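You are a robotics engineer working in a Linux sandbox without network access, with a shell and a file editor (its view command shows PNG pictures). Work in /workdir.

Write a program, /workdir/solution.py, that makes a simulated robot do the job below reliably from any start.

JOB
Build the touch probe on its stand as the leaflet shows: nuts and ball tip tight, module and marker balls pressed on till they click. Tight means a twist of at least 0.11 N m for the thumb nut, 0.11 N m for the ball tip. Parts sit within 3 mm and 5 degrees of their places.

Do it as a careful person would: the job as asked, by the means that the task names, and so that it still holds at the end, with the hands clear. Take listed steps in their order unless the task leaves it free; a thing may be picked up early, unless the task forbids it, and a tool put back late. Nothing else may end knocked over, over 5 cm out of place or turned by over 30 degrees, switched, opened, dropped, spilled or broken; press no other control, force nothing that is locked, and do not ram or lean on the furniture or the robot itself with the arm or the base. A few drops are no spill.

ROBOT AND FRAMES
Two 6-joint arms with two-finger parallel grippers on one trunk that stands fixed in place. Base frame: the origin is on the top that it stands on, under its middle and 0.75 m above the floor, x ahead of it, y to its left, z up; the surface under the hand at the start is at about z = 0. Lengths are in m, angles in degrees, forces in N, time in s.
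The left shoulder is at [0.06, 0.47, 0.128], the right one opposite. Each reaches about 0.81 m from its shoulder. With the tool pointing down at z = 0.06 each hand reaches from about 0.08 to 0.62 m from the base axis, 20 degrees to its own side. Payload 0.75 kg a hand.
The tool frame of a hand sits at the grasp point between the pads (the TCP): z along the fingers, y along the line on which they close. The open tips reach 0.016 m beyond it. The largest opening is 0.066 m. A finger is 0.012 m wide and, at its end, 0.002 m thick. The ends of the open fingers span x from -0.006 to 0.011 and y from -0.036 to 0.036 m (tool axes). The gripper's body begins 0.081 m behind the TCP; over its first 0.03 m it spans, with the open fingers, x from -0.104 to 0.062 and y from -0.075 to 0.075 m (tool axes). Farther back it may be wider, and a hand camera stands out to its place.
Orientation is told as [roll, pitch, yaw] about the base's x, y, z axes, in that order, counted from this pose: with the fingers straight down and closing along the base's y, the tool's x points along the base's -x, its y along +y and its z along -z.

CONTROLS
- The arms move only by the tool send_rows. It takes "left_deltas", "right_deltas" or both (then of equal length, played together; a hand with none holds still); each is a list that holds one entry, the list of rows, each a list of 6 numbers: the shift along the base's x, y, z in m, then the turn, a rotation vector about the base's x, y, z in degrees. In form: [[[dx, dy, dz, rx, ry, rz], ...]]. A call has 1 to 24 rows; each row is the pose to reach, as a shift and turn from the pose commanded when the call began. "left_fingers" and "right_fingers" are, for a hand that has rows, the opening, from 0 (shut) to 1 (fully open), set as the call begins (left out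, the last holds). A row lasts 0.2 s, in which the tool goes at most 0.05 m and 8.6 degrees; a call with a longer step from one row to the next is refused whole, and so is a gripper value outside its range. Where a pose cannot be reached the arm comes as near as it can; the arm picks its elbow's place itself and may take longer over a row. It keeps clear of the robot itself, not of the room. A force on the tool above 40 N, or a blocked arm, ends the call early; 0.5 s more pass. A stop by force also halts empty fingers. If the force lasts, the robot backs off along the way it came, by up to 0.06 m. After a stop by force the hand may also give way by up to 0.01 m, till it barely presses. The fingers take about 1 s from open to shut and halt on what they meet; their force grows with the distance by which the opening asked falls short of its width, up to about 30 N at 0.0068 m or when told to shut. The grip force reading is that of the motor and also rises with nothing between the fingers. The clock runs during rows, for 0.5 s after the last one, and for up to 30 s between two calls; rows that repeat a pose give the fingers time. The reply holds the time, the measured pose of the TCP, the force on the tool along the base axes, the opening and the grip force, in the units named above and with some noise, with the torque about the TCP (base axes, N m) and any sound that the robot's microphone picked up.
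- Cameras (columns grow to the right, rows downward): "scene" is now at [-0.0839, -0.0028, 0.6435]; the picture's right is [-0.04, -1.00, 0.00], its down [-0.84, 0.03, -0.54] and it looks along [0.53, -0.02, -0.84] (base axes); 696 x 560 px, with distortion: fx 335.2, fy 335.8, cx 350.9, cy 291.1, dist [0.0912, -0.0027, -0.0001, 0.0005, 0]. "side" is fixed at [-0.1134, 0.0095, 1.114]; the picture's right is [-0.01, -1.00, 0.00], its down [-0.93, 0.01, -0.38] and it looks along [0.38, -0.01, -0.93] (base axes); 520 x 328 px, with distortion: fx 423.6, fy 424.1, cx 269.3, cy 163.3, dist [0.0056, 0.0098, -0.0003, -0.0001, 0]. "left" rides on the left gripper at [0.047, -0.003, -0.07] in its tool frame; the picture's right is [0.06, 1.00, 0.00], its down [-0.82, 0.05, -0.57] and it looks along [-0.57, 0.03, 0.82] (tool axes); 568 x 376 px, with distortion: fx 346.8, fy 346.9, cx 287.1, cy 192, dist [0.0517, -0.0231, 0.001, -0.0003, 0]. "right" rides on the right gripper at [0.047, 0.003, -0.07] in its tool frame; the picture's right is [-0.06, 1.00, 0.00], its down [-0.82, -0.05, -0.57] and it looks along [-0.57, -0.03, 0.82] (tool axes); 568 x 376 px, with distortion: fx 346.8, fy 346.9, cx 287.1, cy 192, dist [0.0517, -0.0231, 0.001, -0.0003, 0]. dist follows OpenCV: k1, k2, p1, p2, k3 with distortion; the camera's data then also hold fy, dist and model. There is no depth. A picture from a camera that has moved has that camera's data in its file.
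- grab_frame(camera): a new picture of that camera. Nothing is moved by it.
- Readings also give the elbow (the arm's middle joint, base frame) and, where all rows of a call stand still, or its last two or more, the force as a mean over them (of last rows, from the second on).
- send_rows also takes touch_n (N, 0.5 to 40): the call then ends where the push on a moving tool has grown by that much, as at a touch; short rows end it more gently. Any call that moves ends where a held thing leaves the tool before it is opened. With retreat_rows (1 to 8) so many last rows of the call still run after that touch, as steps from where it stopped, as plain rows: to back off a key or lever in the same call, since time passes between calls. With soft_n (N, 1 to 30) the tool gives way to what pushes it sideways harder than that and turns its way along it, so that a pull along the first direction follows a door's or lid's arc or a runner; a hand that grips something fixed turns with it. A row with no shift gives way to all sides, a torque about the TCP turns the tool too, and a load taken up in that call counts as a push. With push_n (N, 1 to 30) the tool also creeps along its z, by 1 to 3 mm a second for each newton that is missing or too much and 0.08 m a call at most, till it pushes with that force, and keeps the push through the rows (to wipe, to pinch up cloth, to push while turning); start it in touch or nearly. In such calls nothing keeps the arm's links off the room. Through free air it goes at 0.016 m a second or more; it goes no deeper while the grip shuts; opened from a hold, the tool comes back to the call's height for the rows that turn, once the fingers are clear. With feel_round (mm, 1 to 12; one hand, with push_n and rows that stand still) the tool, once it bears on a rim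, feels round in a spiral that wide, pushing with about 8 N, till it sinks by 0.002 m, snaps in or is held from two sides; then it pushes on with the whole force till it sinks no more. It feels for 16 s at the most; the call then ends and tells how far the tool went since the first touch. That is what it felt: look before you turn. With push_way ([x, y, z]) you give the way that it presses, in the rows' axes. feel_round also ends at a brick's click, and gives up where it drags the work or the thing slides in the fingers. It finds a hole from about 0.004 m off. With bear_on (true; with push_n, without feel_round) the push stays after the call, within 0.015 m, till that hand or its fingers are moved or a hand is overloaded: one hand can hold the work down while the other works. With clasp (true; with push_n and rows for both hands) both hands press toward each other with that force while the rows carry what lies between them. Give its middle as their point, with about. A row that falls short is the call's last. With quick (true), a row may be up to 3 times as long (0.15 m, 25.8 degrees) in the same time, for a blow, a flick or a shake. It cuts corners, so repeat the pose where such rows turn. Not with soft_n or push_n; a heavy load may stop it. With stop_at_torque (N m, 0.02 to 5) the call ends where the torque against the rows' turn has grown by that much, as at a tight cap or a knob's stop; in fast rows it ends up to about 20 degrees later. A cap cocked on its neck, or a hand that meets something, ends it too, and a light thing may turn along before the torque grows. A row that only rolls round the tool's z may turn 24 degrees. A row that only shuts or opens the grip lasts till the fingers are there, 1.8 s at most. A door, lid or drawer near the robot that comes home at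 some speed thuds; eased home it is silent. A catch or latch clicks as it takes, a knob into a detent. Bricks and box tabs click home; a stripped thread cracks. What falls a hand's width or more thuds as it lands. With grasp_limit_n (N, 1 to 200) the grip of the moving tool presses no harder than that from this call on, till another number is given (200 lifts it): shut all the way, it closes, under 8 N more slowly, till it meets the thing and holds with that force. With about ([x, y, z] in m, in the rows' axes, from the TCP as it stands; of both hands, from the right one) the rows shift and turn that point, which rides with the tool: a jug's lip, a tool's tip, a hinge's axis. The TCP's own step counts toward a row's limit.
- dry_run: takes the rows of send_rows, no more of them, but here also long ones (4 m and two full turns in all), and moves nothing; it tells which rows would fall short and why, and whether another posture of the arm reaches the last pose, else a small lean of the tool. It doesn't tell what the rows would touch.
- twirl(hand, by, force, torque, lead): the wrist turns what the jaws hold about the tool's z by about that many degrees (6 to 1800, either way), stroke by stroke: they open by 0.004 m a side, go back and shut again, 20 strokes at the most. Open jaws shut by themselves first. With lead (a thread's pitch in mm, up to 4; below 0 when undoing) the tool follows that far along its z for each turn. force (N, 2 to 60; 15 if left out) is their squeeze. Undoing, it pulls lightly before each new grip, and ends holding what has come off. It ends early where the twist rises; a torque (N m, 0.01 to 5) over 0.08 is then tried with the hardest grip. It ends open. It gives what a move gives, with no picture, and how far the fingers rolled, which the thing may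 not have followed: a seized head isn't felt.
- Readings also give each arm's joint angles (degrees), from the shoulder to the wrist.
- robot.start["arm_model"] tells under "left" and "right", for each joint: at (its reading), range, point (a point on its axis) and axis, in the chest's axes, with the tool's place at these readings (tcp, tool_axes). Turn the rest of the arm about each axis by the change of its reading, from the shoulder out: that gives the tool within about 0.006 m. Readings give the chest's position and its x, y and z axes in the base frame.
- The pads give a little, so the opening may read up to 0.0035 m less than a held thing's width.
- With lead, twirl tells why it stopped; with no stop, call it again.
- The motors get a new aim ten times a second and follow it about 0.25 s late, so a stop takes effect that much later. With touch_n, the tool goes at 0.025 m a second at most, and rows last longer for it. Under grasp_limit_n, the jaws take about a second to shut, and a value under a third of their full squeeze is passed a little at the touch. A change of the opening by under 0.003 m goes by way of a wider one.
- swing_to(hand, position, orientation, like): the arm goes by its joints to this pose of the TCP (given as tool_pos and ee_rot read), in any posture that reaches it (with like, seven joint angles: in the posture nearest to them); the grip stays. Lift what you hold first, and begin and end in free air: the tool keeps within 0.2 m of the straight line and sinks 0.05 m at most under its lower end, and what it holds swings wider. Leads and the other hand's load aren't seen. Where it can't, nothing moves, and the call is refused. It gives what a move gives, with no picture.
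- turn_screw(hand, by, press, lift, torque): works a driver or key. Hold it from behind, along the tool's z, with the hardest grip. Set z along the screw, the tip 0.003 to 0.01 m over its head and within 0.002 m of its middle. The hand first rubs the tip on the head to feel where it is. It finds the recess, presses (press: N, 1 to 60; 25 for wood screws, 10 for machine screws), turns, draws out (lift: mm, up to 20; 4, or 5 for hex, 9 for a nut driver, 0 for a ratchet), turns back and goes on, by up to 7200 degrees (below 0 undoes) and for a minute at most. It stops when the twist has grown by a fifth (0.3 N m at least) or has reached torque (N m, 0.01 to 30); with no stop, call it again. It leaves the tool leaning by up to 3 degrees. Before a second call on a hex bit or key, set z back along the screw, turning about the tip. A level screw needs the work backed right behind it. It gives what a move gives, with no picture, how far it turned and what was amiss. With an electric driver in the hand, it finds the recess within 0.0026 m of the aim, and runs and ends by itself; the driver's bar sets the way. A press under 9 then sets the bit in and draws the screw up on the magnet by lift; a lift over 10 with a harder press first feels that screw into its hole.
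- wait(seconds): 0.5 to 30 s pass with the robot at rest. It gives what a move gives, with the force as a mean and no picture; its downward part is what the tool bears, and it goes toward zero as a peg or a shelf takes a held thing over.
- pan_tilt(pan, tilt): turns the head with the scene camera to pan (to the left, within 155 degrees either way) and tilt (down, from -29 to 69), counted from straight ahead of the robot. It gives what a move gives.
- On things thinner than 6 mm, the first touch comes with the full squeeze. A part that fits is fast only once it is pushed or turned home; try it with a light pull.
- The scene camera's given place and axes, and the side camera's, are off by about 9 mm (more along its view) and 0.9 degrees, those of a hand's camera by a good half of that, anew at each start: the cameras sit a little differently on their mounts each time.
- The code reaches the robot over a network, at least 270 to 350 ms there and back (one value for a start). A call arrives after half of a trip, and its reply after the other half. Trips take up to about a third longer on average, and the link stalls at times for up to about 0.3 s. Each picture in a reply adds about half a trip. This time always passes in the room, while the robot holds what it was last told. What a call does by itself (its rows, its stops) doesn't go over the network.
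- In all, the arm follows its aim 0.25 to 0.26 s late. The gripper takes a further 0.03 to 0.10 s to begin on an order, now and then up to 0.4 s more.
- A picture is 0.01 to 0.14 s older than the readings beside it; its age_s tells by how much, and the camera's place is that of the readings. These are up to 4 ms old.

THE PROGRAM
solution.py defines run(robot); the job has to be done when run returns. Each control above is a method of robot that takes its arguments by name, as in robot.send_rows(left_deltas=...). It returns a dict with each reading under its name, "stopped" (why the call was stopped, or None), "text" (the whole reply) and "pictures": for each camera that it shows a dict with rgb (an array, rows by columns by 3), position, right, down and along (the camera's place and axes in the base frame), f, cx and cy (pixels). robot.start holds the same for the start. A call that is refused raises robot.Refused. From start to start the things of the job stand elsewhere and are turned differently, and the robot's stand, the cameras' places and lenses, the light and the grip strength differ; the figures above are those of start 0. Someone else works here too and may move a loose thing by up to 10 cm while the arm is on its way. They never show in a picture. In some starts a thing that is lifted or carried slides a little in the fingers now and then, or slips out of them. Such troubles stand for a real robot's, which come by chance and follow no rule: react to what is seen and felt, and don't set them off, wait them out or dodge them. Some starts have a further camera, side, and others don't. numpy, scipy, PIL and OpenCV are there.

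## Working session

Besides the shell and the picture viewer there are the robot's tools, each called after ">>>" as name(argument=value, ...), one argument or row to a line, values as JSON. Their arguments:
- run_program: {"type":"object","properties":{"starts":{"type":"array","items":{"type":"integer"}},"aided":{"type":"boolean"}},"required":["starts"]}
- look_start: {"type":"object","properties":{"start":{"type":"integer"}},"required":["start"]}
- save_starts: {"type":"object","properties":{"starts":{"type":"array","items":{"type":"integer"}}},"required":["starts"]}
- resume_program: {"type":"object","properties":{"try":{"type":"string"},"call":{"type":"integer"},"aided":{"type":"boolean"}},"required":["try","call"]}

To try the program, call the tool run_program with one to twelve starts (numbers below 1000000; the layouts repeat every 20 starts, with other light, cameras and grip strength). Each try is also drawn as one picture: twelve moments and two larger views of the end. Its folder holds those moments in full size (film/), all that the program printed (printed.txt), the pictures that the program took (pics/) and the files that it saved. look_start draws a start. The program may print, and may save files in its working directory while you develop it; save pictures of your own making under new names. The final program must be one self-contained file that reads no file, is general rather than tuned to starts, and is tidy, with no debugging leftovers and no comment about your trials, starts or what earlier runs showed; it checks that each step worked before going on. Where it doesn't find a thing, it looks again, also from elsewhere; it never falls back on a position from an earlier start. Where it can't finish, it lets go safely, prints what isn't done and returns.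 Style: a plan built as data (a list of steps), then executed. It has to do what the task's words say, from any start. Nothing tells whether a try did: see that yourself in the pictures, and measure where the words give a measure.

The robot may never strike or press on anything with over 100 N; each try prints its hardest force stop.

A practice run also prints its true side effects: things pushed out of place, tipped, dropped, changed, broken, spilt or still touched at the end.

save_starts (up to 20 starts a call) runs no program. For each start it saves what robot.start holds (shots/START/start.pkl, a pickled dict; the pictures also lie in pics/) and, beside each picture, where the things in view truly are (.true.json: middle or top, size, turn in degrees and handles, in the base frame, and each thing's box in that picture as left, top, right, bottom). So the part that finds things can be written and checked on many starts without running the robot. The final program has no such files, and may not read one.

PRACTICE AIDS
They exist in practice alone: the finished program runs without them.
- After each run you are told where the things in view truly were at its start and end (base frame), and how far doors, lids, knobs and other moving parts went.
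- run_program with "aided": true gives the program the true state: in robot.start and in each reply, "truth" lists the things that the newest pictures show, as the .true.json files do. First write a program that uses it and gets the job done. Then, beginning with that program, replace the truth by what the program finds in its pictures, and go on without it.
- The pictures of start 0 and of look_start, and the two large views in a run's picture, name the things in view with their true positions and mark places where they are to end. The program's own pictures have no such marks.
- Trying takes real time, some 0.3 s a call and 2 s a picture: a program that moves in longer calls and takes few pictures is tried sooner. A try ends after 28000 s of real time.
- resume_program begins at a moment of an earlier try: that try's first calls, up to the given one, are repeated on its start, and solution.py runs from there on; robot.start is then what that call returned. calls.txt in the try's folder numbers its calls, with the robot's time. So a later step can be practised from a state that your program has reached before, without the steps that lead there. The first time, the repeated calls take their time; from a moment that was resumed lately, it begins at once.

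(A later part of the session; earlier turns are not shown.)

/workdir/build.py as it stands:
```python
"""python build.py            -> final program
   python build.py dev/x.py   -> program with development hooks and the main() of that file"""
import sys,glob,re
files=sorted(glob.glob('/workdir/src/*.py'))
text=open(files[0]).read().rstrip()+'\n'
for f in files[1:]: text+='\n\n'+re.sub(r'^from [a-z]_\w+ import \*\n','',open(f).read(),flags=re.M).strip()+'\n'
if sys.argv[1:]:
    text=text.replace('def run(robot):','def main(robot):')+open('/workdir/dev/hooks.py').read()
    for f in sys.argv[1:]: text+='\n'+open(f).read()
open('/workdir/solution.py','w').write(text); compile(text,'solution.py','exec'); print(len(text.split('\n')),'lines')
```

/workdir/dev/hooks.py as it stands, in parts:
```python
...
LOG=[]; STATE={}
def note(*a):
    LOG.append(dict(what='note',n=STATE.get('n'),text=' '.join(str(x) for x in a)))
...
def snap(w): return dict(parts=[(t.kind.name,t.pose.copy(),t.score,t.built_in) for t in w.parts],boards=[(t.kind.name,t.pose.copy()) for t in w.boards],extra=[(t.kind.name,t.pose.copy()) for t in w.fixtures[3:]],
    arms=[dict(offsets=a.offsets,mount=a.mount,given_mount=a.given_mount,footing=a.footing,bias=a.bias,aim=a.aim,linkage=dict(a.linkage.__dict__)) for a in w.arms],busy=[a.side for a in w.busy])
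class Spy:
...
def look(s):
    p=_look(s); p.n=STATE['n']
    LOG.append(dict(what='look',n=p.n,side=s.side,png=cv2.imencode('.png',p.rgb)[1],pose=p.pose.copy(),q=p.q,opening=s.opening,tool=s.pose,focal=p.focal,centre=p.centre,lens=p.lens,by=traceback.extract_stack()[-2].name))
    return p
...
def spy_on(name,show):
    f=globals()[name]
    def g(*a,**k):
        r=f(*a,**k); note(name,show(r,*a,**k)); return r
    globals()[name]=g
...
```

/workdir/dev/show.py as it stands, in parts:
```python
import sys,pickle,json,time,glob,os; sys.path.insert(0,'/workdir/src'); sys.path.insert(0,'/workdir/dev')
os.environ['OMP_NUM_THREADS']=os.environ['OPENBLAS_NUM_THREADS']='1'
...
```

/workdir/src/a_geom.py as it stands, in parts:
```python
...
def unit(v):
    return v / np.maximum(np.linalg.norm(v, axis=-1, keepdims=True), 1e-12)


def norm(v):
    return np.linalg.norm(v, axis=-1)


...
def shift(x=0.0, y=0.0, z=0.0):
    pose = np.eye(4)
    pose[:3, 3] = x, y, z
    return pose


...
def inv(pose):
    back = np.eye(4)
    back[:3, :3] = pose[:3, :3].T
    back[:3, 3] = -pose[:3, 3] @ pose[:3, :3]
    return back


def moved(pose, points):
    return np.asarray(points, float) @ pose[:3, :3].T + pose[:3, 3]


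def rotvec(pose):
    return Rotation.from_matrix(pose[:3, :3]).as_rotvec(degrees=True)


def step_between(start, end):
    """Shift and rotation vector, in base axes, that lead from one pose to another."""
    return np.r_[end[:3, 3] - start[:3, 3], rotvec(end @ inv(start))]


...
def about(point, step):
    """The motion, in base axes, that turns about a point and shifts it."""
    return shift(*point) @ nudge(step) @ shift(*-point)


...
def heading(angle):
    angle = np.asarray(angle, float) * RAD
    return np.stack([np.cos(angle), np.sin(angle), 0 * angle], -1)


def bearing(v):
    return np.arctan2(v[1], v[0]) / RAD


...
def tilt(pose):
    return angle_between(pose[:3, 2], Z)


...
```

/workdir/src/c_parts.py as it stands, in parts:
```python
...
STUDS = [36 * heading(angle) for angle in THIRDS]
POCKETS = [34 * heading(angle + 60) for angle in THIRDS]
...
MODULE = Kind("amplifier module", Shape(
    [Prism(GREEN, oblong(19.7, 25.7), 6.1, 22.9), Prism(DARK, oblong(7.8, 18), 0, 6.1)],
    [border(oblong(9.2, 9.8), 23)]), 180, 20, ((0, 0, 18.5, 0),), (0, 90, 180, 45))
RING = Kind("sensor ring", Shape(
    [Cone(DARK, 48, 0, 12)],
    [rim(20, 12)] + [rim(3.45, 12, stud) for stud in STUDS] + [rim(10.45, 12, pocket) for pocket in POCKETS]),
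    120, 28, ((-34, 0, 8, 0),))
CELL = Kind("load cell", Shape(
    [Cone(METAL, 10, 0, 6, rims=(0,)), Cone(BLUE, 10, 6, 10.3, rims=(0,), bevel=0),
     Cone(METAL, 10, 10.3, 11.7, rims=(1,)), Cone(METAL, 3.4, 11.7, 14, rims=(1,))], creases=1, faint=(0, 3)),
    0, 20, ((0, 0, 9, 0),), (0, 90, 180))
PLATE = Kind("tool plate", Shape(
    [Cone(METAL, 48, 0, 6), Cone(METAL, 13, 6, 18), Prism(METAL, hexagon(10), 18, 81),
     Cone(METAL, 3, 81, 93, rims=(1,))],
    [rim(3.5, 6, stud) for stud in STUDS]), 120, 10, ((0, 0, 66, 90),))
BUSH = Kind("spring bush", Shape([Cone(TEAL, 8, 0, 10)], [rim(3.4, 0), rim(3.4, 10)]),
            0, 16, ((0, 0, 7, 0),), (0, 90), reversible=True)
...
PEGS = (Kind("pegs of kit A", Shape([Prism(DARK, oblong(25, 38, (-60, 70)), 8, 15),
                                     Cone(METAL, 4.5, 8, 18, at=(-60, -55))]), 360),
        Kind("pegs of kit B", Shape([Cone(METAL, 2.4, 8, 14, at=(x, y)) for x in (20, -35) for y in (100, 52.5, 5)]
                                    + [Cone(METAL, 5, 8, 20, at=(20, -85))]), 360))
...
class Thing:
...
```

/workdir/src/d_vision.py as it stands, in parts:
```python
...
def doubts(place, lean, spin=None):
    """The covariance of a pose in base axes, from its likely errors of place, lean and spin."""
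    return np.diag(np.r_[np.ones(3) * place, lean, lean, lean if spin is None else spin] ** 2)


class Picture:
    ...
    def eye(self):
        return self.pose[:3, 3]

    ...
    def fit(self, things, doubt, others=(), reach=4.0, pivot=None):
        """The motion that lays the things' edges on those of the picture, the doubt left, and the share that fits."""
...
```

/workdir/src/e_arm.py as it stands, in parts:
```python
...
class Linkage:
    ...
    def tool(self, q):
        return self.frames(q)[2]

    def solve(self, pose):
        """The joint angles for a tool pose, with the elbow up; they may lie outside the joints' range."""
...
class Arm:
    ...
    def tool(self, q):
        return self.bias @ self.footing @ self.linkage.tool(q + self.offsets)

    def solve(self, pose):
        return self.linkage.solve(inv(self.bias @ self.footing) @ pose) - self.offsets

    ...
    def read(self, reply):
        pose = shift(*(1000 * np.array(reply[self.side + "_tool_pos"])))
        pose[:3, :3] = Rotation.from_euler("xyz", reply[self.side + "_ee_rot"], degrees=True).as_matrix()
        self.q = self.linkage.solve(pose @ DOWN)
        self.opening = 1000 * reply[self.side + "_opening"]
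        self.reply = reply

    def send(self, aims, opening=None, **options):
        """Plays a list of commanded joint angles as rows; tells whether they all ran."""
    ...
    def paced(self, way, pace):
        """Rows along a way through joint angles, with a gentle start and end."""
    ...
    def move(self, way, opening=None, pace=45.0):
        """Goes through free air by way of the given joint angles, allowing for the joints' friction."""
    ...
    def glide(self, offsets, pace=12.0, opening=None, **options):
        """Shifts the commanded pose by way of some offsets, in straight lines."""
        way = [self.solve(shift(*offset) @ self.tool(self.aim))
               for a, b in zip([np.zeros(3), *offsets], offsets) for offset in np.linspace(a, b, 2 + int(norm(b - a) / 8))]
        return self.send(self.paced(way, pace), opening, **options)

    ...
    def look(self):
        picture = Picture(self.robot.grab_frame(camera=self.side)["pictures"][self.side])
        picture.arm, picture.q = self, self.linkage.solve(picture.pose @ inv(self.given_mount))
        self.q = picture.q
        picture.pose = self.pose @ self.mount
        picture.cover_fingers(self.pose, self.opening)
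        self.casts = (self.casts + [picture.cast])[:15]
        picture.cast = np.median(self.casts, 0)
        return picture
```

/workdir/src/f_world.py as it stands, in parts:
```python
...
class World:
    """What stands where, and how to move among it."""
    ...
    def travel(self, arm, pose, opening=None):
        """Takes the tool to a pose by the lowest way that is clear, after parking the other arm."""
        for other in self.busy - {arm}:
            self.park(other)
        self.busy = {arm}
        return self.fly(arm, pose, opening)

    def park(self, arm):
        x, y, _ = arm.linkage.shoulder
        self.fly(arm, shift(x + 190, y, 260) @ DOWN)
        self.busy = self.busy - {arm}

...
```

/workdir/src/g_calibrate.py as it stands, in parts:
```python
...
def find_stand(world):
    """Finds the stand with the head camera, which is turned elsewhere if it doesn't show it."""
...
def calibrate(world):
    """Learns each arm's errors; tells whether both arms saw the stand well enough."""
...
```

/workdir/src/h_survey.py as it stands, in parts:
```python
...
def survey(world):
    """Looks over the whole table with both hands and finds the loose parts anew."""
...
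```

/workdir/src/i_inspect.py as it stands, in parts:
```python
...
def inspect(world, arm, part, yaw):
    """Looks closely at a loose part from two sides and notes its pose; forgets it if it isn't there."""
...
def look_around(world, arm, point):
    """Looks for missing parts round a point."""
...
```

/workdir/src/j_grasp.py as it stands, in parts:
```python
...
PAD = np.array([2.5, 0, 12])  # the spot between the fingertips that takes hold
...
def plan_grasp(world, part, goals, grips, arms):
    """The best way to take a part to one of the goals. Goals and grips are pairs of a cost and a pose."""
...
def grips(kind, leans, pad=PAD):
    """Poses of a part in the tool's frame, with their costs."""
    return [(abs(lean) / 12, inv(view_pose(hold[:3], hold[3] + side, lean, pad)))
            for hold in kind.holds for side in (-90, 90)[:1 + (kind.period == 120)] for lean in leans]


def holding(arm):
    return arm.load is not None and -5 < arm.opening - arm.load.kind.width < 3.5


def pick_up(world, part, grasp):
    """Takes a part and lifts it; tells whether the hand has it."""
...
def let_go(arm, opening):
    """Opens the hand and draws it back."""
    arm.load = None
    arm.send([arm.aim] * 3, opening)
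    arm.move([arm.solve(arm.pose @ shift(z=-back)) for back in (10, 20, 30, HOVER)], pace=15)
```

```bash
cd /workdir && cat > src/k_place.py <<'E'
from j_grasp import *

# ---------------------------------------------------------------- putting in place


def load_pose(arm):
    arm.load.pose = arm.pose @ arm.grip
    return arm.load.pose


def sight_load(world, arm, picture):
    """Measures how the part sits in the hand; returns the share of its edges that fits."""
    load, axes = arm.load, np.kron(np.eye(2), arm.pose[:3, :3])
    doubt = axes @ np.diag(np.square([1.5, 0.4, 1.5, 1, 4, 1])) @ axes.T
    pad = moved(arm.pose, PAD)
    fits = []
    for lean, slide in itertools.product((0, -8, 8), (0, -2.5, 2.5)):
        guess = Thing(load.kind, about(pad, axes @ [slide, 0, slide / 2, 0, lean, 0]) @ load_pose(arm))
        motion, _, share = picture.fit([guess], doubt, reach=8, pivot=pad)
        fits.append((share - 0.01 * bool(lean) - 0.01 * bool(slide), motion @ guess.pose))
    share, pose = max(fits, key=lambda fit: fit[0])
    if share > 0.4:
        arm.grip = inv(arm.pose) @ pose
    return share


def sight_assembly(world, arm, picture):
    """Corrects the arm's pose by where the picture has the stand and all that is on it."""
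    others = [Thing(arm.load.kind, load_pose(arm))] if arm.load else []
    motion, _, share = picture.fit(world.assembly, doubts(0.8, 0.15), others, reach=5, pivot=moved(arm.pose, PAD))
    if share > 0.45:
        arm.bias = inv(motion) @ arm.bias
    return share


def miss(arm, goal, height=0.0):
    """The shift that would bring the held part to a height above its goal."""
    return goal[:3, 3] + height * Z - load_pose(arm)[:3, 3]


def line_up(arm, goal, height, within, tries=6):
    """Brings the held part to a height above its goal, always from the same side because of the joints' friction."""
    aside = 3 * unit(np.cross(Z, goal[:3, 3] - arm.linkage.shoulder))
    for attempt in range(tries):
        way = miss(arm, goal, height)
        askew = rotvec(goal @ inv(load_pose(arm)))
        if norm(way[:2]) < within and abs(way[2]) < 1.5 and norm(askew) < 1.0:
            break
        end = about(load_pose(arm)[:3, 3], np.r_[way, askew] * (0.7 if attempt > 1 else 1)) @ arm.tool(arm.aim)
        arm.send(arm.paced([arm.aim] + [arm.solve(shift(*offset) @ end) for offset in (12 * Z + aside, 8 * Z, 0 * Z)], 6))


def insert(world, arm, goal, entry):
    """Lowers the held part into its place; tells whether it went in."""
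    world.travel(arm, shift(z=entry + 28) @ goal @ inv(arm.grip))
    arm.move([arm.solve(shift(z=entry + 14) @ goal @ inv(arm.grip))], pace=10)
    if not holding(arm):
        return False
    picture = arm.look()
    sight_load(world, arm, picture)
    sight_assembly(world, arm, picture)
    for attempt in range(7):
        aim = shift(*(0.8 * heading(137.5 * attempt) * min(attempt, 3) ** 0.5)) @ goal
        line_up(arm, aim, entry + 3, 0.4)
        arm.glide([(miss(arm, aim, max(entry - 6, 0))[2] - 2) * Z], pace=2.5)
        if -miss(arm, goal)[2] < max(entry - 3.5, 1.5):
            arm.glide([(miss(arm, aim)[2] - 2) * Z], pace=5)
            return True
    return False
E
cat > src/l_plan.py <<'E'
from k_place import *

# ---------------------------------------------------------------- the plan

Step = namedtuple("Step", "kind seat entry")
PLAN = [Step(MODULE, shift(z=30), 6),
        Step(RING, shift(z=36), 48),
        *[Step(CELL, shift(*pocket[:2], 42), 6) for pocket in POCKETS],
        Step(PLATE, shift(z=56), 28),
        *[Step(BUSH, shift(*stud[:2], 62), 22) for stud in STUDS]]


def build_in(world, step):
    goal = world.stand.pose @ step.seat
    loose = [part for part in world.parts if part.kind is step.kind and not part.built_in]
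    if not loose:
        survey(world)
        return False
    part = max(loose, key=lambda part: part.score)
    grasp = plan_grasp(world, part, [(0, goal)], grips(part.kind, range(-20, 21, 10)), world.arms)
    arm = grasp.arm
    if not inspect(world, arm, part, bearing(-(part.pose @ inv(grasp.grip))[:3, 0])):
        look_around(world, arm, part.middle)
        return False
    grasp = plan_grasp(world, part, [(0, goal)], grips(part.kind, range(-20, 21, 10)), [arm])
    if not pick_up(world, part, grasp):
        return False
    done = insert(world, arm, grasp.goal, step.entry)
    let_go(arm, part.kind.width + 6)
    part.pose, part.built_in = grasp.goal, True
    arm.look()
    arm.bias = np.eye(4)
    return True


def run(robot):
    world = World(robot)
    for arm in world.arms:
        world.park(arm)
    if find_stand(world) and calibrate(world):
        carry_out(world, PLAN)


def carry_out(world, plan):
    for step in plan:
        if not any(build_in(world, step) for _ in range(4)):
            print("not done:", step.kind.name)
            return
E
cat >> dev/hooks.py <<'E'
def short(k): return k.name.split()[-1]
def true_of(part):
    c=[t for t in STATE.get('truth') or [] if t['name']==part.kind.name]
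    if not c: return None
    t=min(c,key=lambda t:norm(1000*np.array(t['centre'])-part.middle)); return (1000*np.array(t['centre'])).round(1),t.get('tilt'),t.get('yaw')
def force(a): return np.array(a.reply[a.side+'_ft_force'])
spy_on('judge',lambda r,w,p,P:f"{short(r.kind)} {r.middle} tilt {tilt(r.pose):.0f} score {r.score:.2f} views {len(P)} true {true_of(r)}")
spy_on('plan_grasp',lambda r,w,p,*a:f"{short(p.kind)} cost {r.cost:.1f}"+(f" {r.arm.side} open {r.opening} lean {180-tilt(r.grip):.0f}" if r.arm else ''))
spy_on('pick_up',lambda r,w,p,g:f"{r} opening {g.arm.opening:.1f} "+(f"grip-plan {step_between(g.grip,g.arm.grip)}" if r else ''))
_sl=sight_load
def sight_load(w,a,p):
    g=a.grip.copy(); r=_sl(w,a,p); note('sight_load',round(r,2),step_between(g,a.grip))
    LOG.append(dict(what='load',n=p.n,kind=a.load.kind.name,before=g,after=a.grip.copy())); return r
_sa=sight_assembly
def sight_assembly(w,a,p):
    g=a.pose; r=_sa(w,a,p); note('sight_assembly',round(r,2),step_between(g,a.pose))
    LOG.append(dict(what='assembly',n=p.n,motion=a.pose@inv(g),things=[(t.kind.name,t.pose.copy()) for t in w.assembly])); return r
spy_on('miss',lambda r,a,g,h=0:f"{r} h {h:.0f} askew {rotvec(g@inv(load_pose(a)))} F {force(a)} by {traceback.extract_stack()[-3].name}")
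spy_on('insert',lambda r,*a:r)
_bi=build_in
def build_in(w,step):
    i=[k for k,s in enumerate(PLAN) if s is step][0]
    LOG.append(dict(what='step',n=STATE['n'],i=i,world=snap(w))); note('==== step',i,step.kind.name)
    return _bi(w,step)
def restore(robot,s,start):
    r=type('R',(),{})(); r.start=start; w=World(r); w.robot=robot
    kinds={k.name:k for k in list(globals().values())+list(PEGS) if isinstance(k,Kind)}
    for a,x in zip(w.arms,s['arms']):
        a.robot=robot
        for k in ('offsets','mount','given_mount','footing','aim','q','opening','casts'): setattr(a,k,x[k])
    w.parts=[Thing(kinds[n],p,sc,b) for n,p,sc,b in s['parts']]; w.stand=w.parts[0]
    w.boards=[Thing(kinds[n],p) for n,p in s['boards']]; w.fixtures+=[Thing(kinds[n],p) for n,p in s['extra']]
    w.busy={a for a in w.arms if a.side in s['busy']}
    return w
E
sed -i 's/aim=a.aim,linkage/aim=a.aim,q=a.q,opening=a.opening,casts=a.casts,linkage/' dev/hooks.py
echo > dev/m_none.py; python build.py dev/m_none.py; cat tmp/det1.txt tmp/det2.txt
```

```text
1486 lines
010_start30 times 1 6 49 n 18 [('d', 0.77, 0), ('d', 0.54, 89), ('B', 0.29, 0), ('A', 0.66, -1)]
   low {'ring': 0.8, 'plat': 0.58, 'star': 0.57, 'modu': 0.4, 'stem': 0.87, 'bush': 0.8, 'nut': 0.71, 'tip': 0.5, 'cell': 0.52, 'ball': 0.48}
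   false [('stem', 0.47, [629, -529]), ('ball', 0.36, [635, 502]), ('stem', 0.34, [640, -484]), ('tip', 0.34, [636, 486])]
010_start32 times 1 6 25 n 18 [('d', 0.71, 89), ('d', 0.57, 0), ('B', 0.29, -1), ('A', 0.52, 0)]
   off sensor ring [273.03 414.71  14.  ] [7.16 2.52 0.  ] 0 0 0.74
   off load cell [ 259.03 -534.29    7.  ] [-6.91  1.4   0.  ] 0 0 0.56
   off load cell [ 276.03 -448.29   15.  ] [-4.64  2.47  4.  ] 0 0 0.56
   off tool plate [435.03 227.71  54.  ] [ 6.37 -0.29  0.5 ] 0 0 0.6
   low {'ring': 0.74, 'plat': 0.6, 'star': 0.6, 'modu': 0.64, 'stem': 0.85, 'bush': 0.71, 'nut': 0.73, 'tip': 0.55, 'cell': 0.56, 'ball': 0.49}
   false [('tip', 0.35, [564, 471]), ('ball', 0.34, [244, -404]), ('ball', 0.34, [249, 318]), ('tip', 0.33, [577, 205])]
010_start35 times 1 6 32 n 18 [('d', 0.75, 0), ('d', 0.64, 0), ('B', 0.28, 0), ('A', 0.58, 0)]
   off load cell [ 329.1  -227.16   10.  ] [ 1.2   1.16 -7.  ] 180 90 0.45
   off spring bush [ 393.1  -522.16    8.  ] [ 0.52 -0.53  1.  ] 0 90 0.57
   low {'ring': 0.56, 'plat': 0.58, 'star': 0.59, 'modu': 0.59, 'stem': 0.85, 'bush': 0.57, 'nut': 0.74, 'tip': 0.57, 'cell': 0.45, 'ball': 0.52}
   false [('stem', 0.44, [628, -530]), ('cell', 0.36, [544, 536]), ('cell', 0.33, [551, 486]), ('cell', 0.33, [576, 476])]
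010_start36 times 1 6 45 n 17 [('d', 0.74, 0), ('d', 0.57, 90), ('B', 0.37, 0), ('A', 0.66, 0)]
   off load cell [ 432.66 -132.     10.  ] [ 1.15  3.77 -3.  ] 180 27 0.5
   off tool plate [235.66 473.    54.  ] [ 100.06 -421.54  -10.7 ] 0 0 1.0
   low {'ring': 0.85, 'plat': 0, 'star': 0.62, 'modu': 0.63, 'stem': 0.85, 'bush': 0.8, 'nut': 0.74, 'tip': 0.53, 'cell': 0.5, 'ball': 0.35}
   false [('cell', 0.46, [263, -48]), ('cell', 0.45, [234, 476]), ('cell', 0.44, [233, 477]), ('cell', 0.43, [238, -256])]
```

>>> run_program(
  starts=[20,23,26,29],
  aided=true,
)

```text
start 20: the program ran to its end; ended at 708 s after 357 calls; force stops 0; side effects: none; picture: runs/011_start20/film.png
truly, at the start (base frame, m): sensor ring middle [0.361, 0.393, 0.014], turned 42.0 degrees; load cell middle [0.157, -0.05, 0.007], turned 175.0 degrees; load cell middle [0.304, -0.153, 0.007], turned -30.0 degrees; load cell middle [0.232, -0.383, 0.015], turned -109.0 degrees; tool plate middle [0.385, 0.216, 0.054], turned 26.0 degrees; spring bush middle [0.153, -0.199, 0.005], turned -177.0 degrees; spring bush middle [0.23, -0.341, 0.013], turned 76.0 degrees; spring bush middle [0.432, -0.162, 0.005], turned -141.0 degrees; probe stem middle [0.411, -0.445, 0.036], turned 119.0 degrees; marker star middle [0.191, 0.218, 0.015], turned 157.0 degrees; amplifier module middle [0.245, 0.436, 0.02], turned -174.0 degrees; thumb nut middle [0.441, -0.107, 0.008], turned 146.0 degrees; thumb nut middle [0.436, -0.225, 0.016], turned 170.0 degrees; thumb nut middle [0.262, -0.125, 0.008], turned 28.0 degrees; ball tip middle [0.261, -0.456, 0.032], turned 66.0 degrees; marker ball middle [0.199, -0.25, 0.02], turned 104.0 degrees
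truly, at the end (base frame, m): sensor ring middle [0.352, 0.078, 0.016], turned 31.0 degrees; load cell middle [0.298, 0.03, 0.043], turned -171.0 degrees; load cell middle [0.247, 0.003, 0.043], turned 2.0 degrees; load cell middle [0.3, -0.029, 0.043], turned -77.0 degrees; tool plate middle [0.281, -0.001, 0.101], turned 30.0 degrees; spring bush middle [0.262, 0.031, 0.067], turned -162.0 degrees; spring bush middle [0.262, -0.031, 0.067], turned 96.0 degrees; spring bush middle [0.316, 0.0, 0.066], turned 25.0 degrees; probe stem middle [0.411, -0.445, 0.036], turned 119.0 degrees; marker star middle [0.191, 0.218, 0.015], turned 157.0 degrees; amplifier module middle [0.28, -0.001, 0.043], turned 90.0 degrees; thumb nut middle [0.441, -0.107, 0.008], turned 146.0 degrees; thumb nut middle [0.436, -0.225, 0.016], turned 170.0 degrees; thumb nut middle [0.262, -0.125, 0.008], turned 28.0 degrees; ball tip middle [0.261, -0.456, 0.032], turned 66.0 degrees; marker ball middle [0.199, -0.25, 0.02], turned 104.0 degrees
real 682 calls 525

start 23: the program ran to its end; ended at 1045 s after 486 calls; force stops 18, the hardest at 48 N; side effects: none; picture: runs/011_start23/film.png
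truly, at the start (base frame, m): sensor ring middle [0.331, 0.467, 0.011], turned -5.0 degrees; load cell middle [0.474, -0.144, 0.007], turned 123.0 degrees; load cell middle [0.229, -0.261, 0.007], turned 5.0 degrees; load cell middle [0.531, -0.271, 0.007], turned 50.0 degrees; tool plate middle [0.339, 0.232, 0.054], turned -114.0 degrees; spring bush middle [0.226, 0.004, 0.005], turned 20.0 degrees; spring bush middle [0.562, -0.439, 0.005], turned 177.0 degrees; spring bush middle [0.499, -0.467, 0.013], turned -38.0 degrees; probe stem middle [0.481, -0.365, 0.036], turned 54.0 degrees; marker star middle [0.211, 0.149, 0.011], turned 67.0 degrees; amplifier module middle [0.315, 0.054, 0.012], turned -116.0 degrees; thumb nut middle [0.252, -0.458, 0.016], turned -165.0 degrees; thumb nut middle [0.328, -0.177, 0.008], turned 64.0 degrees; thumb nut middle [0.383, -0.345, 0.016], turned -73.0 degrees; ball tip middle [0.361, -0.479, 0.032], turned 177.0 degrees; marker ball middle [0.456, -0.004, 0.012], turned -73.0 degrees
truly, at the end (base frame, m): sensor ring middle [0.329, 0.009, 0.016], turned -76.0 degrees; load cell middle [0.2, -0.063, 0.01], turned -148.0 degrees; load cell middle [0.344, -0.068, 0.043], turned 66.0 degrees; load cell middle [0.36, 0.095, 0.007], turned 9.0 degrees; tool plate middle [0.357, 0.048, 0.061], turned -62.0 degrees; spring bush middle [0.311, -0.017, 0.033], turned 40.0 degrees; spring bush middle [0.371, -0.047, 0.019], turned -86.0 degrees; spring bush middle [0.31, -0.076, 0.044], turned 68.0 degrees; probe stem middle [0.481, -0.365, 0.036], turned 54.0 degrees; marker star middle [0.211, 0.149, 0.011], turned 67.0 degrees; amplifier module middle [0.329, -0.091, 0.048], turned -72.0 degrees; thumb nut middle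 [0.252, -0.458, 0.016], turned -165.0 degrees; thumb nut middle [0.328, -0.177, 0.008], turned 64.0 degrees; thumb nut middle [0.383, -0.345, 0.016], turned -73.0 degrees; ball tip middle [0.361, -0.479, 0.032], turned 177.0 degrees; marker ball middle [0.456, -0.004, 0.012], turned -73.0 degrees
real 1028 calls 896

start 26: the program ran to its end; ended at 266 s after 124 calls; force stops 0; side effects: none; picture: runs/011_start26/film.png
truly, at the start (base frame, m): sensor ring middle [0.438, 0.353, 0.014], turned -154.0 degrees; load cell middle [0.238, -0.179, 0.007], turned -41.0 degrees; load cell middle [0.472, -0.191, 0.007], turned -5.0 degrees; load cell middle [0.269, -0.322, 0.015], turned 28.0 degrees; tool plate middle [0.472, 0.21, 0.054], turned 1.0 degrees; spring bush middle [0.289, -0.257, 0.013], turned -12.0 degrees; spring bush middle [0.214, -0.007, 0.005], turned -165.0 degrees; spring bush middle [0.358, -0.179, 0.005], turned -108.0 degrees; probe stem middle [0.229, -0.278, 0.028], turned -44.0 degrees; marker star middle [0.207, 0.237, 0.011], turned -142.0 degrees; amplifier module middle [0.237, 0.341, 0.02], turned -129.0 degrees; thumb nut middle [0.328, -0.559, 0.008], turned -140.0 degrees; thumb nut middle [0.463, -0.052, 0.008], turned -168.0 degrees; thumb nut middle [0.394, -0.503, 0.016], turned 77.0 degrees; ball tip middle [0.282, -0.429, 0.032], turned 76.0 degrees; marker ball middle [0.391, -0.361, 0.02], turned -165.0 degrees
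truly, at the end (base frame, m): sensor ring middle [0.438, 0.353, 0.014], turned -154.0 degrees; load cell middle [0.238, -0.179, 0.007], turned -41.0 degrees; load cell middle [0.472, -0.191, 0.007], turned -5.0 degrees; load cell middle [0.269, -0.322, 0.015], turned 28.0 degrees; tool plate middle [0.472, 0.21, 0.054], turned 1.0 degrees; spring bush middle [0.289, -0.257, 0.013], turned -12.0 degrees; spring bush middle [0.214, -0.007, 0.005], turned -165.0 degrees; spring bush middle [0.358, -0.179, 0.005], turned -108.0 degrees; probe stem middle [0.229, -0.278, 0.028], turned -44.0 degrees; marker star middle [0.207, 0.237, 0.011], turned -142.0 degrees; amplifier module middle [0.293, 0.272, 0.018], turned -107.0 degrees; thumb nut middle [0.328, -0.559, 0.008], turned -140.0 degrees; thumb nut middle [0.463, -0.052, 0.008], turned -168.0 degrees; thumb nut middle [0.394, -0.503, 0.016], turned 77.0 degrees; ball tip middle [0.282, -0.429, 0.032], turned 76.0 degrees; marker ball middle [0.391, -0.361, 0.02], turned -165.0 degrees
Traceback (most recent call last):
  File "solution.py", line 1401, in <genexpr>
    if not any(build_in(world, step) for _ in range(4)):
               ~~~~~~~~^^^^^^^^^^^^^
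  File "solution.py", line 1473, in build_in
    return _bi(w,step)
  File "solution.py", line 1377, in build_in
    if not inspect(world, arm, part, bearing(-(part.pose @ inv(grasp.grip))[:3, 0])):
                                                           ~~~^^^^^^^^^^^^
  File "solution.py", line 62, in inv
    back[:3, :3] = pose[:3, :3].T
                   ~~~~^^^^^^^^
TypeError: 'NoneType' object is not subscriptable
real 327 calls 181

start 29: the program ran to its end; ended at 1033 s after 489 calls; force stops 0; side effects: none; picture: runs/011_start29/film.png
truly, at the start (base frame, m): sensor ring middle [0.439, 0.474, 0.012], turned -18.0 degrees; load cell middle [0.352, -0.407, 0.015], turned -88.0 degrees; load cell middle [0.54, -0.517, 0.007], turned 46.0 degrees; load cell middle [0.261, -0.477, 0.015], turned 23.0 degrees; tool plate middle [0.341, 0.206, 0.054], turned 66.0 degrees; spring bush middle [0.414, -0.275, 0.013], turned 81.0 degrees; spring bush middle [0.25, -0.419, 0.013], turned -80.0 degrees; spring bush middle [0.377, -0.264, 0.013], turned 106.0 degrees; probe stem middle [0.351, -0.34, 0.036], turned -110.0 degrees; marker star middle [0.494, 0.023, 0.007], turned 80.0 degrees; amplifier module middle [0.314, 0.065, 0.012], turned -115.0 degrees; thumb nut middle [0.465, -0.11, 0.008], turned -73.0 degrees; thumb nut middle [0.394, -0.151, 0.008], turned 49.0 degrees; thumb nut middle [0.525, -0.454, 0.008], turned 23.0 degrees; ball tip middle [0.232, -0.548, 0.024], turned 31.0 degrees; marker ball middle [0.229, -0.235, 0.012], turned 112.0 degrees
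truly, at the end (base frame, m): sensor ring middle [0.33, -0.05, 0.042], turned -91.0 degrees; load cell middle [0.347, -0.021, 0.05], turned -108.0 degrees; load cell middle [0.346, -0.08, 0.05], turned 82.0 degrees; tool plate middle [0.33, -0.051, 0.104], turned 30.0 degrees; spring bush middle [0.312, -0.019, 0.071], turned 156.0 degrees; spring bush middle [0.312, -0.081, 0.069], turned -35.0 degrees; probe stem middle [0.351, -0.34, 0.036], turned -110.0 degrees; marker star middle [0.494, 0.023, 0.007], turned 80.0 degrees; amplifier module middle [0.33, -0.051, 0.044], turned -92.0 degrees; thumb nut middle [0.465, -0.11, 0.008], turned -73.0 degrees; thumb nut middle [0.394, -0.151, 0.008], turned 49.0 degrees; thumb nut middle [0.525, -0.454, 0.008], turned 23.0 degrees; ball tip middle [0.232, -0.548, 0.024], turned 31.0 degrees; marker ball middle [0.229, -0.235, 0.012], turned 112.0 degrees; marker ball middle [0.333, -0.153, 0.012], turned 73.0 degrees; marker ball middle [0.459, -0.188, 0.012], turned 0.0 degrees
real 1018 calls 890
```

```bash
cd /workdir; cat tmp/det1.txt; grep -v -e adjust -e sight_stand runs/011_start20/notes.txt | cut -c1-170 | head -90
```

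```text
010_start22 times 1 6 50 n 18 [('d', 0.76, 0), ('d', 0.75, 11), ('B', 0.28, 0), ('A', 0.56, 11)]
   off load cell [ 483.5  -319.98   15.  ] [ -90.74 -166.77    4.  ] 0 0 0.53
   off spring bush [ 425.5  -230.98    8.  ] [-0.5  -0.02  1.  ] 0 90 0.57
   low {'ring': 0.66, 'plat': 0.54, 'star': 0.52, 'modu': 0.57, 'stem': 0.79, 'bush': 0.57, 'nut': 0.58, 'tip': 0.48, 'cell': 0.5, 'ball': 0.36}
   false [('cell', 0.49, [483, -319]), ('stem', 0.45, [622, -532]), ('tip', 0.44, [483, -318]), ('tip', 0.44, [483, -318])]
010_start24 times 1 6 28 n 18 [('d', 0.78, 90), ('d', 0.61, 0), ('B', 0.27, 0), ('A', 0.67, 0)]
   off sensor ring [416.53 456.07  11.  ] [ 6.21  3.15 -1.  ] 0 6 0.69
   low {'ring': 0.69, 'plat': 0.55, 'star': 0.52, 'modu': 0.6, 'stem': 0.85, 'bush': 0.75, 'nut': 0.54, 'tip': 0.52, 'cell': 0.52, 'ball': 0.37}
   false [('ball', 0.35, [227, -491]), ('ball', 0.35, [227, -491]), ('ball', 0.35, [246, 274]), ('ball', 0.35, [639, 195])]
010_start25 times 1 6 72 n 18 [('d', 0.78, 90), ('d', 0.58, 7), ('B', 0.27, 0), ('A', 0.67, 7)]
   off load cell [179.   -43.63   7.  ] [ 2.    2.38 -8.  ] 180 0 0.57
   off load cell [ 192.   -429.63    7.  ] [-1.77 -2.63  4.  ] 180 0 0.47
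   off ball tip [ 424.   -109.63   10.  ] [195.1  454.87   0.12] 95 96 0.36
   low {'ring': 0.77, 'plat': 0.43, 'star': 0.58, 'modu': 0.56, 'stem': 0.75, 'bush': 0.74, 'nut': 0.67, 'tip': 0.36, 'cell': 0.47, 'ball': 0.44}
   false [('cell', 0.37, [422, -127]), ('tip', 0.36, [424, -127]), ('cell', 0.36, [427, -126]), ('ball', 0.35, [177, 321])]
010_start27 times 1 6 38 n 18 [('d', 0.81, 0), ('d', 0.42, 90), ('B', 0.28, 0), ('B', 0.11, 180)]
   off load cell [ 222.13 -446.54    7.  ] [ 1.86  2.55 -8.  ] 180 0 0.51
   off thumb nut [ 525.13 -314.54   10.  ] [ 1.87  0.54 -2.5 ] 0 90 0.58
   low {'ring': 0.82, 'plat': 0.61, 'star': 0.57, 'modu': 0.62, 'stem': 0.64, 'bush': 0.77, 'nut': 0.58, 'tip': 0.52, 'cell': 0.47, 'ball': 0.4}
   false [('stem', 0.44, [625, -537]), ('cell', 0.4, [348, -543]), ('cell', 0.37, [350, -543]), ('cell', 0.37, [629, 472])]
19 sight_fingers [-0.42 -0.63  0.12 -0.01  0.01 -0.14]
36 sight_fingers [-0.44  0.16 -0.54  0.03 -0.07  0.2 ]
36 ==== step 0 amplifier module
105 ==== step 0 amplifier module
105 plan_grasp module cost 4.5 left open 34 lean 0
109 judge module [245.15 435.69  15.85] tilt 2 score 0.64 views 2 true (array([245., 436.,  20.]), 0, -174.0)
109 plan_grasp module cost 4.6 left open 34 lean 0
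117 pick_up True opening 19.0 grip-plan [-1.2   0.   -1.54  0.04 -0.3  -0.  ]
120 sight_load 0.79 [ 0.32  0.19 -0.61 -0.61  0.15 -0.12]
120 sight_assembly 0.84 [ 0.2  -0.38 -0.01  0.2  -0.04 -0.12]
120 miss [-1.51 -0.5  -9.81] h 9 askew [-0.39  0.29  0.14] F [ 3.4 -7.2 -0.1] by line_up
121 miss [ 0.51 -0.24 -2.3 ] h 9 askew [0.07 0.58 0.03] F [ 3.2 -7.  -1.2] by line_up
122 miss [ 0.21  1.2  -5.15] h 9 askew [ 0.48  0.18 -0.16] F [ 1.5 -4.7  0.7] by line_up
123 miss [ 0.31  0.7  -3.35] h 9 askew [ 0.48  0.18 -0.17] F [ 1.  -3.8  1.4] by line_up
124 miss [-1.28  0.41 -6.24] h 9 askew [ 0.49  0.18 -0.05] F [-0.3 -0.5  1.9] by line_up
125 miss [-0.01  0.45 -1.65] h 9 askew [ 0.58  0.19 -0.09] F [ 0.9 -1.3  1.9] by line_up
126 miss [  0.46   0.31 -11.77] h 0 askew [0.08 0.08 0.05] F [-0.1 -0.7  2.2] by insert
127 miss [ 0.31  1.52 -2.04] h 0 askew [ 0.37  0.29 -0.02] F [-0.1  0.6 12.7] by insert
127 miss [ 0.31  1.52 -2.04] h 0 askew [ 0.37  0.29 -0.02] F [-0.1  0.6 12.7] by insert
128 insert True
131 ==== step 1 sensor ring
131 plan_grasp ring cost 9.7 left open 42 lean 0
135 judge ring [358.75 393.01  14.26] tilt 0 score 0.84 views 2 true (array([361., 393.,  14.]), 0, 42.0)
135 plan_grasp ring cost 9.7 left open 42 lean 0
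142 pick_up True opening 27.9 grip-plan [-0.    0.   -0.38 -0.17  0.08 -0.38]
144 insert False
147 ==== step 2 load cell
147 plan_grasp cell cost 11.2 left open 34 lean 0
151 judge cell [155.18 -51.56   6.44] tilt 0 score 0.55 views 2 true (array([157., -50.,   7.]), 0, 175.0)
151 plan_grasp cell cost 11.3 left open 34 lean 0
163 pick_up True opening 18.1 grip-plan [ 0.73  0.    1.18  0.01 -0.06 -0.03]
166 sight_load 0.66 [ 1.21  0.17 -1.71 -0.02  1.01  0.01]
166 sight_assembly 0.43 [0. 0. 0. 0. 0. 0.]
166 miss [  0.99  -0.65 -18.55] h 9 askew [-0.49 -0.47  0.11] F [ 3.  -6.2 -0.7] by line_up
167 miss [-0.84  0.93 -5.62] h 9 askew [0.51 0.35 0.08] F [ 2.  -4.8  0.3] by line_up
168 miss [-0.72 -0.34 -1.83] h 9 askew [0.56 0.27 0.15] F [ 2.9 -3.4  0.2] by line_up
169 miss [-0.58  1.06 -6.63] h 9 askew [ 0.55  0.26 -0.21] F [ 0.5 -0.5  1.2] by line_up
170 miss [-0.23  0.35 -4.33] h 9 askew [0.29 0.34 0.18] F [-0.2 -0.7  1.5] by line_up
171 miss [-0.22 -0.43 -1.89] h 9 askew [-0.    0.06  0.28] F [ 0.3 -0.2  2.4] by line_up
172 miss [ 0.58  0.5  -8.59] h 0 askew [ 0.05  0.1  -0.33] F [ 0.2 -0.2  0.9] by insert
173 miss [0.49 0.41 1.58] h 0 askew [ 0.02 -0.02 -0.28] F [-0.3 -0.1  1.5] by insert
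173 miss [0.49 0.41 1.58] h 0 askew [ 0.02 -0.02 -0.28] F [-0.3 -0.1  1.5] by insert
174 insert True
177 ==== step 3 load cell
177 plan_grasp cell cost 9.6 right open 34 lean 0
182 judge cell [ 302.58 -153.91    8.09] tilt 0 score 0.62 views 2 true (array([ 304., -153.,    7.]), 0, -30.0)
182 plan_grasp cell cost 9.5 right open 34 lean 0
194 pick_up False opening 34.2 
194 ==== step 3 load cell
194 plan_grasp cell cost 9.5 right open 34 lean 0
198 judge cell [ 302.07 -152.99    8.76] tilt 0 score 0.66 views 2 true (array([ 304., -151.,    7.]), 0, -29.0)
198 plan_grasp cell cost 9.5 right open 34 lean 0
208 pick_up True opening 18.3 grip-plan [-0.27  0.   -0.9  -0.03 -0.07  0.02]
211 sight_load 0.65 [ 1.31  0.12  0.49  0.06  5.92 -0.01]
211 sight_assembly 0.34 [0. 0. 0. 0. 0. 0.]
211 miss [ -0.78   1.42 -10.57] h 9 askew [ 5.83 -0.2   0.01] F [0.7 0.6 2.4] by line_up
212 miss [ 0.48  2.16 10.63] h 9 askew [ 1.51  0.18 -0.15] F [ 2.4  5.3 -1.2] by line_up
213 miss [ 0.09 -0.65 -1.03] h 9 askew [-0.28 -0.05 -0.17] F [ 1.7  5.  -0.5] by line_up
214 miss [ 0.49 -0.22 -0.74] h 9 askew [-0.18 -0.05  0.03] F [ 0.5  1.3 -1.6] by line_up
215 miss [-0.17  0.62 -0.94] h 9 askew [-0.08 -0.14  0.42] F [1.8 5.  0.6] by line_up
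216 miss [ 0.68 -1.1  -1.74] h 9 askew [-0.39  0.25 -0.04] F [1.3 3.7 1.1] by line_up
217 miss [ -1.1   -1.05 -13.83] h 0 askew [-0.28  0.15 -0.14] F [0.5 1.8 0.3] by insert
218 miss [-1.08 -0.99 -0.54] h 0 askew [-0.59  0.33 -0.16] F [0.3 1.1 1.5] by insert
218 miss [-1.08 -0.99 -0.54] h 0 askew [-0.59  0.33 -0.16] F [0.3 1.1 1.5] by insert
219 insert True
222 ==== step 4 load cell
222 plan_grasp cell cost 10.1 right open 34 lean 0
226 judge cell [ 229.32 -384.55   17.31] tilt 1 score 0.63 views 2 true (array([ 232., -383.,   15.]), 0, -109.0)
226 plan_grasp cell cost 10.2 right open 34 lean 0
234 pick_up True opening 18.4 grip-plan [-1.24  0.   -0.05  0.06 -0.28  0.04]
237 sight_load 0.58 [ 1.35  0.04  0.52  0.17  6.24 -0.01]
237 sight_assembly 0.48 [-0.06  0.16 -0.53  0.08 -0.04 -0.02]
237 miss [  0.51  -0.89 -11.13] h 9 askew [ 5.31 -3.09 -0.07] F [ 3.7  7.6 -0.6] by line_up
238 miss [ 0.67  0.54 -6.  ] h 9 askew [-0.44  0.21  0.12] F [2.2 5.2 0.6] by line_up
239 miss [-0.08 -0.96 -7.1 ] h 9 askew [-0.7   0.36  0.12] F [0.7 1.7 1.3] by line_up
240 miss [ 0.15 -0.35 -4.61] h 9 askew [-0.39  0.3   0.13] F [0.2 0.6 1.3] by line_up
241 miss [ 0.14 -0.02  0.29] h 9 askew [-0.27  0.11  0.01] F [-0.6 -0.8  0.2] by line_up
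241 miss [ 0.14 -0.02 -8.71] h 0 askew [-0.27  0.11  0.01] F [-0.6 -0.8  0.2] by insert
242 miss [0.1  0.17 1.58] h 0 askew [-0.18  0.05  0.08] F [0.5 2.2 2. ] by insert
242 miss [0.1  0.17 1.58] h 0 askew [-0.18  0.05  0.08] F [0.5 2.2 2. ] by insert
243 insert True
246 ==== step 5 tool plate
246 plan_grasp plate cost 3.4 left open 24 lean 0
251 judge plate [383.41 215.57  55.67] tilt 0 score 0.57 views 2 true (array([385., 216.,  54.]), 0, 26.0)
251 plan_grasp plate cost 3.4 left open 24 lean 0
258 pick_up True opening 11.0 grip-plan [-0.85  0.   -0.3  -0.09 -0.17  0.07]
261 sight_load 0.57 [-0.65  0.66  0.07 -0.33 -0.75 -0.08]
261 sight_assembly 0.65 [-0.12  0.11 -0.02  0.    0.01 -0.05]
261 miss [ -1.    -1.29 -10.36] h 31 askew [ 0.34  0.6  -0.19] F [  4.4 -10.4   0.2] by line_up
262 miss [-1.82  0.78 -9.61] h 31 askew [ 0.71  0.47 -0.22] F [ 2.6 -4.9  0.5] by line_up
```

```bash
cd /workdir && cat > dev/calls.py <<'E'
import sys; sys.path.insert(0,'/workdir/dev')
from show import *
d=load(sys.argv[1]); a,b=int(sys.argv[2]),int(sys.argv[3]); last={}
for l in d['log']:
    if l['what']=='call' and l['name']!='grab_frame':
        r,k=l['r'],l['k']; s=k.get('hand') or ('left' if 'left_deltas' in k else 'right'); p=1000*np.array(r[s+'_tool_pos'])
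        if a<=l['n']<=b:
            rows=np.array(k[s+'_deltas'][0]) if s+'_deltas' in k else np.zeros((1,6))
            ex={x.replace(s+'_',''):(round(y,2) if isinstance(y,float) else y) for x,y in k.items() if 'deltas' not in x and x!='hand'}
            odd={x:y for x,y in r.items() if not x.startswith(('left','right','chest','head')) and x not in('t','text','truth') and y}
            print(l['n'],f"{r['t']:.1f}",'<'.join([x for x in l['by'] if x not in('g','send')][:-3:-1]),len(rows),(rows[-1,:3]*1000).round(1),'got',(p-last.get(s,p)).round(1),f"z{p[2]:.1f} o{1000*r[s+'_opening']:.1f} g{r[s+'_gripper_force']:.0f}",'F',r[s+'_ft_force'],*(['M',r[s+'_moment']] if len(sys.argv)>4 else []),ex or '',odd or '')
        last[s]=p
E
python dev/calls.py 011_start20 110 146; python dev/calls.py 011_start20 183 194
```

```text
110 245.8 move<fly 4 [ 49.5  -2.3 -13. ] got [ 44.2  -1.4 -15.5] z81.9 o43.9 g0 F [-3.5, 0.1, -0.3] {'fingers': 0.67} 
111 246.8 move<pick_up 1 [ 1.3 -0.2 -8.4] got [ 5.8 -1.  -4.6] z77.3 o43.9 g0 F [-0.6, 0.9, 1.7]  
113 249.3 move<pick_up 5 [ -4.5  -0.4 -21. ] got [ -4.9  -1.  -21.1] z56.2 o34.0 g0 F [0.1, 0.2, 2.1] {'fingers': 0.52} 
114 251.3 move<pick_up 5 [ -0.1  -0.9 -20. ] got [  0.1   0.  -18.8] z37.4 o34.0 g0 F [0.7, -0.3, 1.5]  
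115 252.3 move<settle 1 [ 0.2 -0.1 -1.1] got [-0.2 -0.3 -1.8] z35.6 o34.0 g0 F [-0.3, -0.7, 2.3]  
116 254.1 pick_up<build_in 3 [0. 0. 0.] got [-0.6  0.1 -1. ] z34.6 o19.0 g33 F [-1.7, 0.2, 2.4] {'fingers': 0.0} 
117 256.4 glide<pick_up 7 [ 0.1  0.8 45.1] got [-2.5  1.7 40.2] z74.8 o19.0 g32 F [1.7, -1.0, -3.2]  
118 260.6 move<fly 16 [  30.6 -444.1    5.4] got [  33.9 -444.1    7.4] z82.2 o19.0 g32 F [0.2, -0.5, 2.3]  
119 261.6 move<insert 1 [-0.8 -3.2  8.7] got [ 0.5 -1.9 -7.3] z74.9 o19.0 g33 F [3.4, -7.2, -0.1]  
121 264.2 line_up<insert 5 [-1.4 -0.3 -9.8] got [-1.9  0.7 -7. ] z67.9 o19.0 g32 F [3.2, -7.0, -1.2]  
122 266.5 line_up<insert 7 [ 0.8 -0.2 -2.4] got [ 0.5 -1.2  2.8] z70.7 o18.9 g33 F [1.5, -4.7, 0.7]  
123 268.7 line_up<insert 6 [ 0.2  0.7 -3.6] got [-0.1  0.5 -1.8] z68.9 o18.9 g33 F [1.0, -3.8, 1.4]  
124 270.9 line_up<insert 7 [ 0.3  0.3 -2.4] got [1.6 0.3 2.9] z71.8 o18.9 g33 F [-0.3, -0.5, 1.9]  
125 273.1 line_up<insert 6 [-0.9  0.2 -4.4] got [-1.3  0.  -4.6] z67.2 o18.9 g32 F [0.9, -1.3, 1.9]  
126 275.4 line_up<insert 7 [ 0.1  0.2 -1.2] got [-0.4 -0.1  1.1] z68.3 o18.9 g33 F [-0.1, -0.7, 2.2]  
127 277.8 glide<insert 8 [ -0.   -0.  -13.8] got [ 0.  -1.1 -9.7] z58.6 o18.9 g33 F [-0.1, 0.6, 12.7]  
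128 278.9 glide<insert 1 [-0. -0. -4.] got [ 0.1 -0.1 -1.6] z57.0 o18.9 g33 F [-1.7, 2.8, 10.8]  
129 280.6 let_go<build_in 3 [0. 0. 0.] got [ 0.9  0.4 -6.8] z50.2 o25.4 g0 F [-1.2, 2.1, 7.0] {'fingers': 0.39} 
130 282.9 move<let_go 7 [ 1.8 -1.8 58.8] got [-0.6  1.6 37.8] z88.0 o25.4 g0 F [0.5, -1.3, -3.2]  
132 287.1 move<fly 14 [  7.7 398.9  47.4] got [  9.1 393.3  68.5] z156.5 o65.8 g0 F [2.0, -0.7, 0.2] {'fingers': 1.0} 
134 291.2 move<fly 13 [ 64.   80.3 -20.9] got [ 60.1  80.8 -22.6] z133.9 o65.8 g0 F [-2.8, 0.2, -0.8] {'fingers': 1.0} 
136 294.8 move<fly 5 [-21.9 -85.  -55.3] got [-17.5 -82.8 -50.3] z83.6 o44.0 g0 F [0.4, -0.2, 1.7] {'fingers': 0.67} 
137 296.2 move<pick_up 3 [ -2.1  -2.8 -15.4] got [ -2.4  -2.5 -15.2] z68.4 o44.0 g0 F [0.1, 0.9, 2.0]  
139 298.7 move<pick_up 5 [ -0.1  -0.1 -19.8] got [ -0.6  -1.3 -21.9] z46.5 o41.8 g0 F [-0.3, 0.3, 1.9] {'fingers': 0.64} 
140 300.5 move<pick_up 5 [  0.4   0.7 -18. ] got [  0.1   0.7 -17. ] z29.5 o41.8 g0 F [1.3, -0.6, 2.0]  
141 302.4 pick_up<build_in 3 [0. 0. 0.] got [-0.7 -0.1 -1.3] z28.2 o27.9 g33 F [-0.2, -0.9, 6.7] {'fingers': 0.0} 
142 304.6 glide<pick_up 7 [ 0.3  0.6 45.1] got [-4.   2.1 37.4] z65.6 o27.9 g34 F [0.1, -0.4, -5.7]  
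143 308.2 move<fly 15 [ -81.  -390.6   52.1] got [ -30.5 -345.6   82.3] z147.9 o0.0 g26 F [5.0, -6.0, 1.3]  {'stopped': 'stopped in row 14 (left hand): the held thing left the tool; the commanded pose is now the measured one', 'heard': 'thud', 'stopped in row 14 (left hand)': 'the held thing left the tool; the commanded pose is now the measured one'}
144 311.2 move<insert 11 [-48.2 -49.  -43.2] got [-48.  -42.6 -34.7] z113.2 o0.0 g26 F [-1.9, 6.1, 0.2]  
145 313.3 let_go<build_in 3 [0. 0. 0.] got [ 0.  -1.5  0.3] z113.5 o34.1 g0 F [0.0, 2.4, 0.0] {'fingers': 0.52} 
146 315.1 move<let_go 5 [ 0.5 -1.2 40.8] got [ 0.7 -3.1 35.7] z149.2 o34.1 g0 F [-1.2, 4.5, -1.5]  
183 383.3 move<fly 1 [ 16.6  34.8 -11.5] got [13.9 29.7 -9.1] z68.6 o44.0 g0 F [-2.6, -3.4, -0.4] {'fingers': 0.67} 
184 384.3 move<pick_up 1 [ 3.4  5.  -6.2] got [ 3.7  5.5 -4.6] z64.0 o44.0 g0 F [-2.1, -2.8, 0.3]  
186 386.9 move<pick_up 6 [ -2.3  -4.  -21.7] got [  0.5   0.7 -18. ] z46.0 o34.2 g0 F [0.1, 0.7, 1.9] {'fingers': 0.52} 
187 387.9 move<settle 1 [-1.6 -2.7 -1.7] got [-0.5 -1.3 -2.6] z43.4 o34.2 g0 F [-0.4, 0.2, 0.8]  
188 388.9 move<settle 1 [ 0.8  0.4 10.5] got [-1.9 -1.6  1.8] z45.2 o34.2 g0 F [2.9, 5.4, -1.0]  
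189 391.2 move<pick_up 7 [ -0.   -1.4 -31.8] got [  0.1  -0.8 -23.7] z21.5 o34.2 g0 F [-0.8, -1.3, 1.2]  
190 392.8 move<settle 4 [ 3.8  4.3 14.1] got [0.2 0.3 1.3] z22.8 o34.2 g0 F [-0.1, 0.3, -3.1]  
191 393.9 move<settle 1 [0.7 0.6 0.9] got [0.7 0.7 1.8] z24.6 o34.2 g0 F [-0.2, -0.1, -2.4]  
192 395.5 pick_up<build_in 3 [0. 0. 0.] got [1.9 1.5 6.5] z31.1 o0.0 g25 F [0.6, 1.2, 0.3] {'fingers': 0.0} 
193 397.3 let_go<pick_up 3 [0. 0. 0.] got [ 0.5 -0.2  0.3] z31.4 o34.2 g0 F [0.2, -1.7, -1.1] {'fingers': 0.52} 
194 399.3 move<let_go 6 [ 0.3  1.1 47.4] got [-0.2  1.3 40.2] z71.6 o34.2 g0 F [0.4, 0.6, -3.8]  
```

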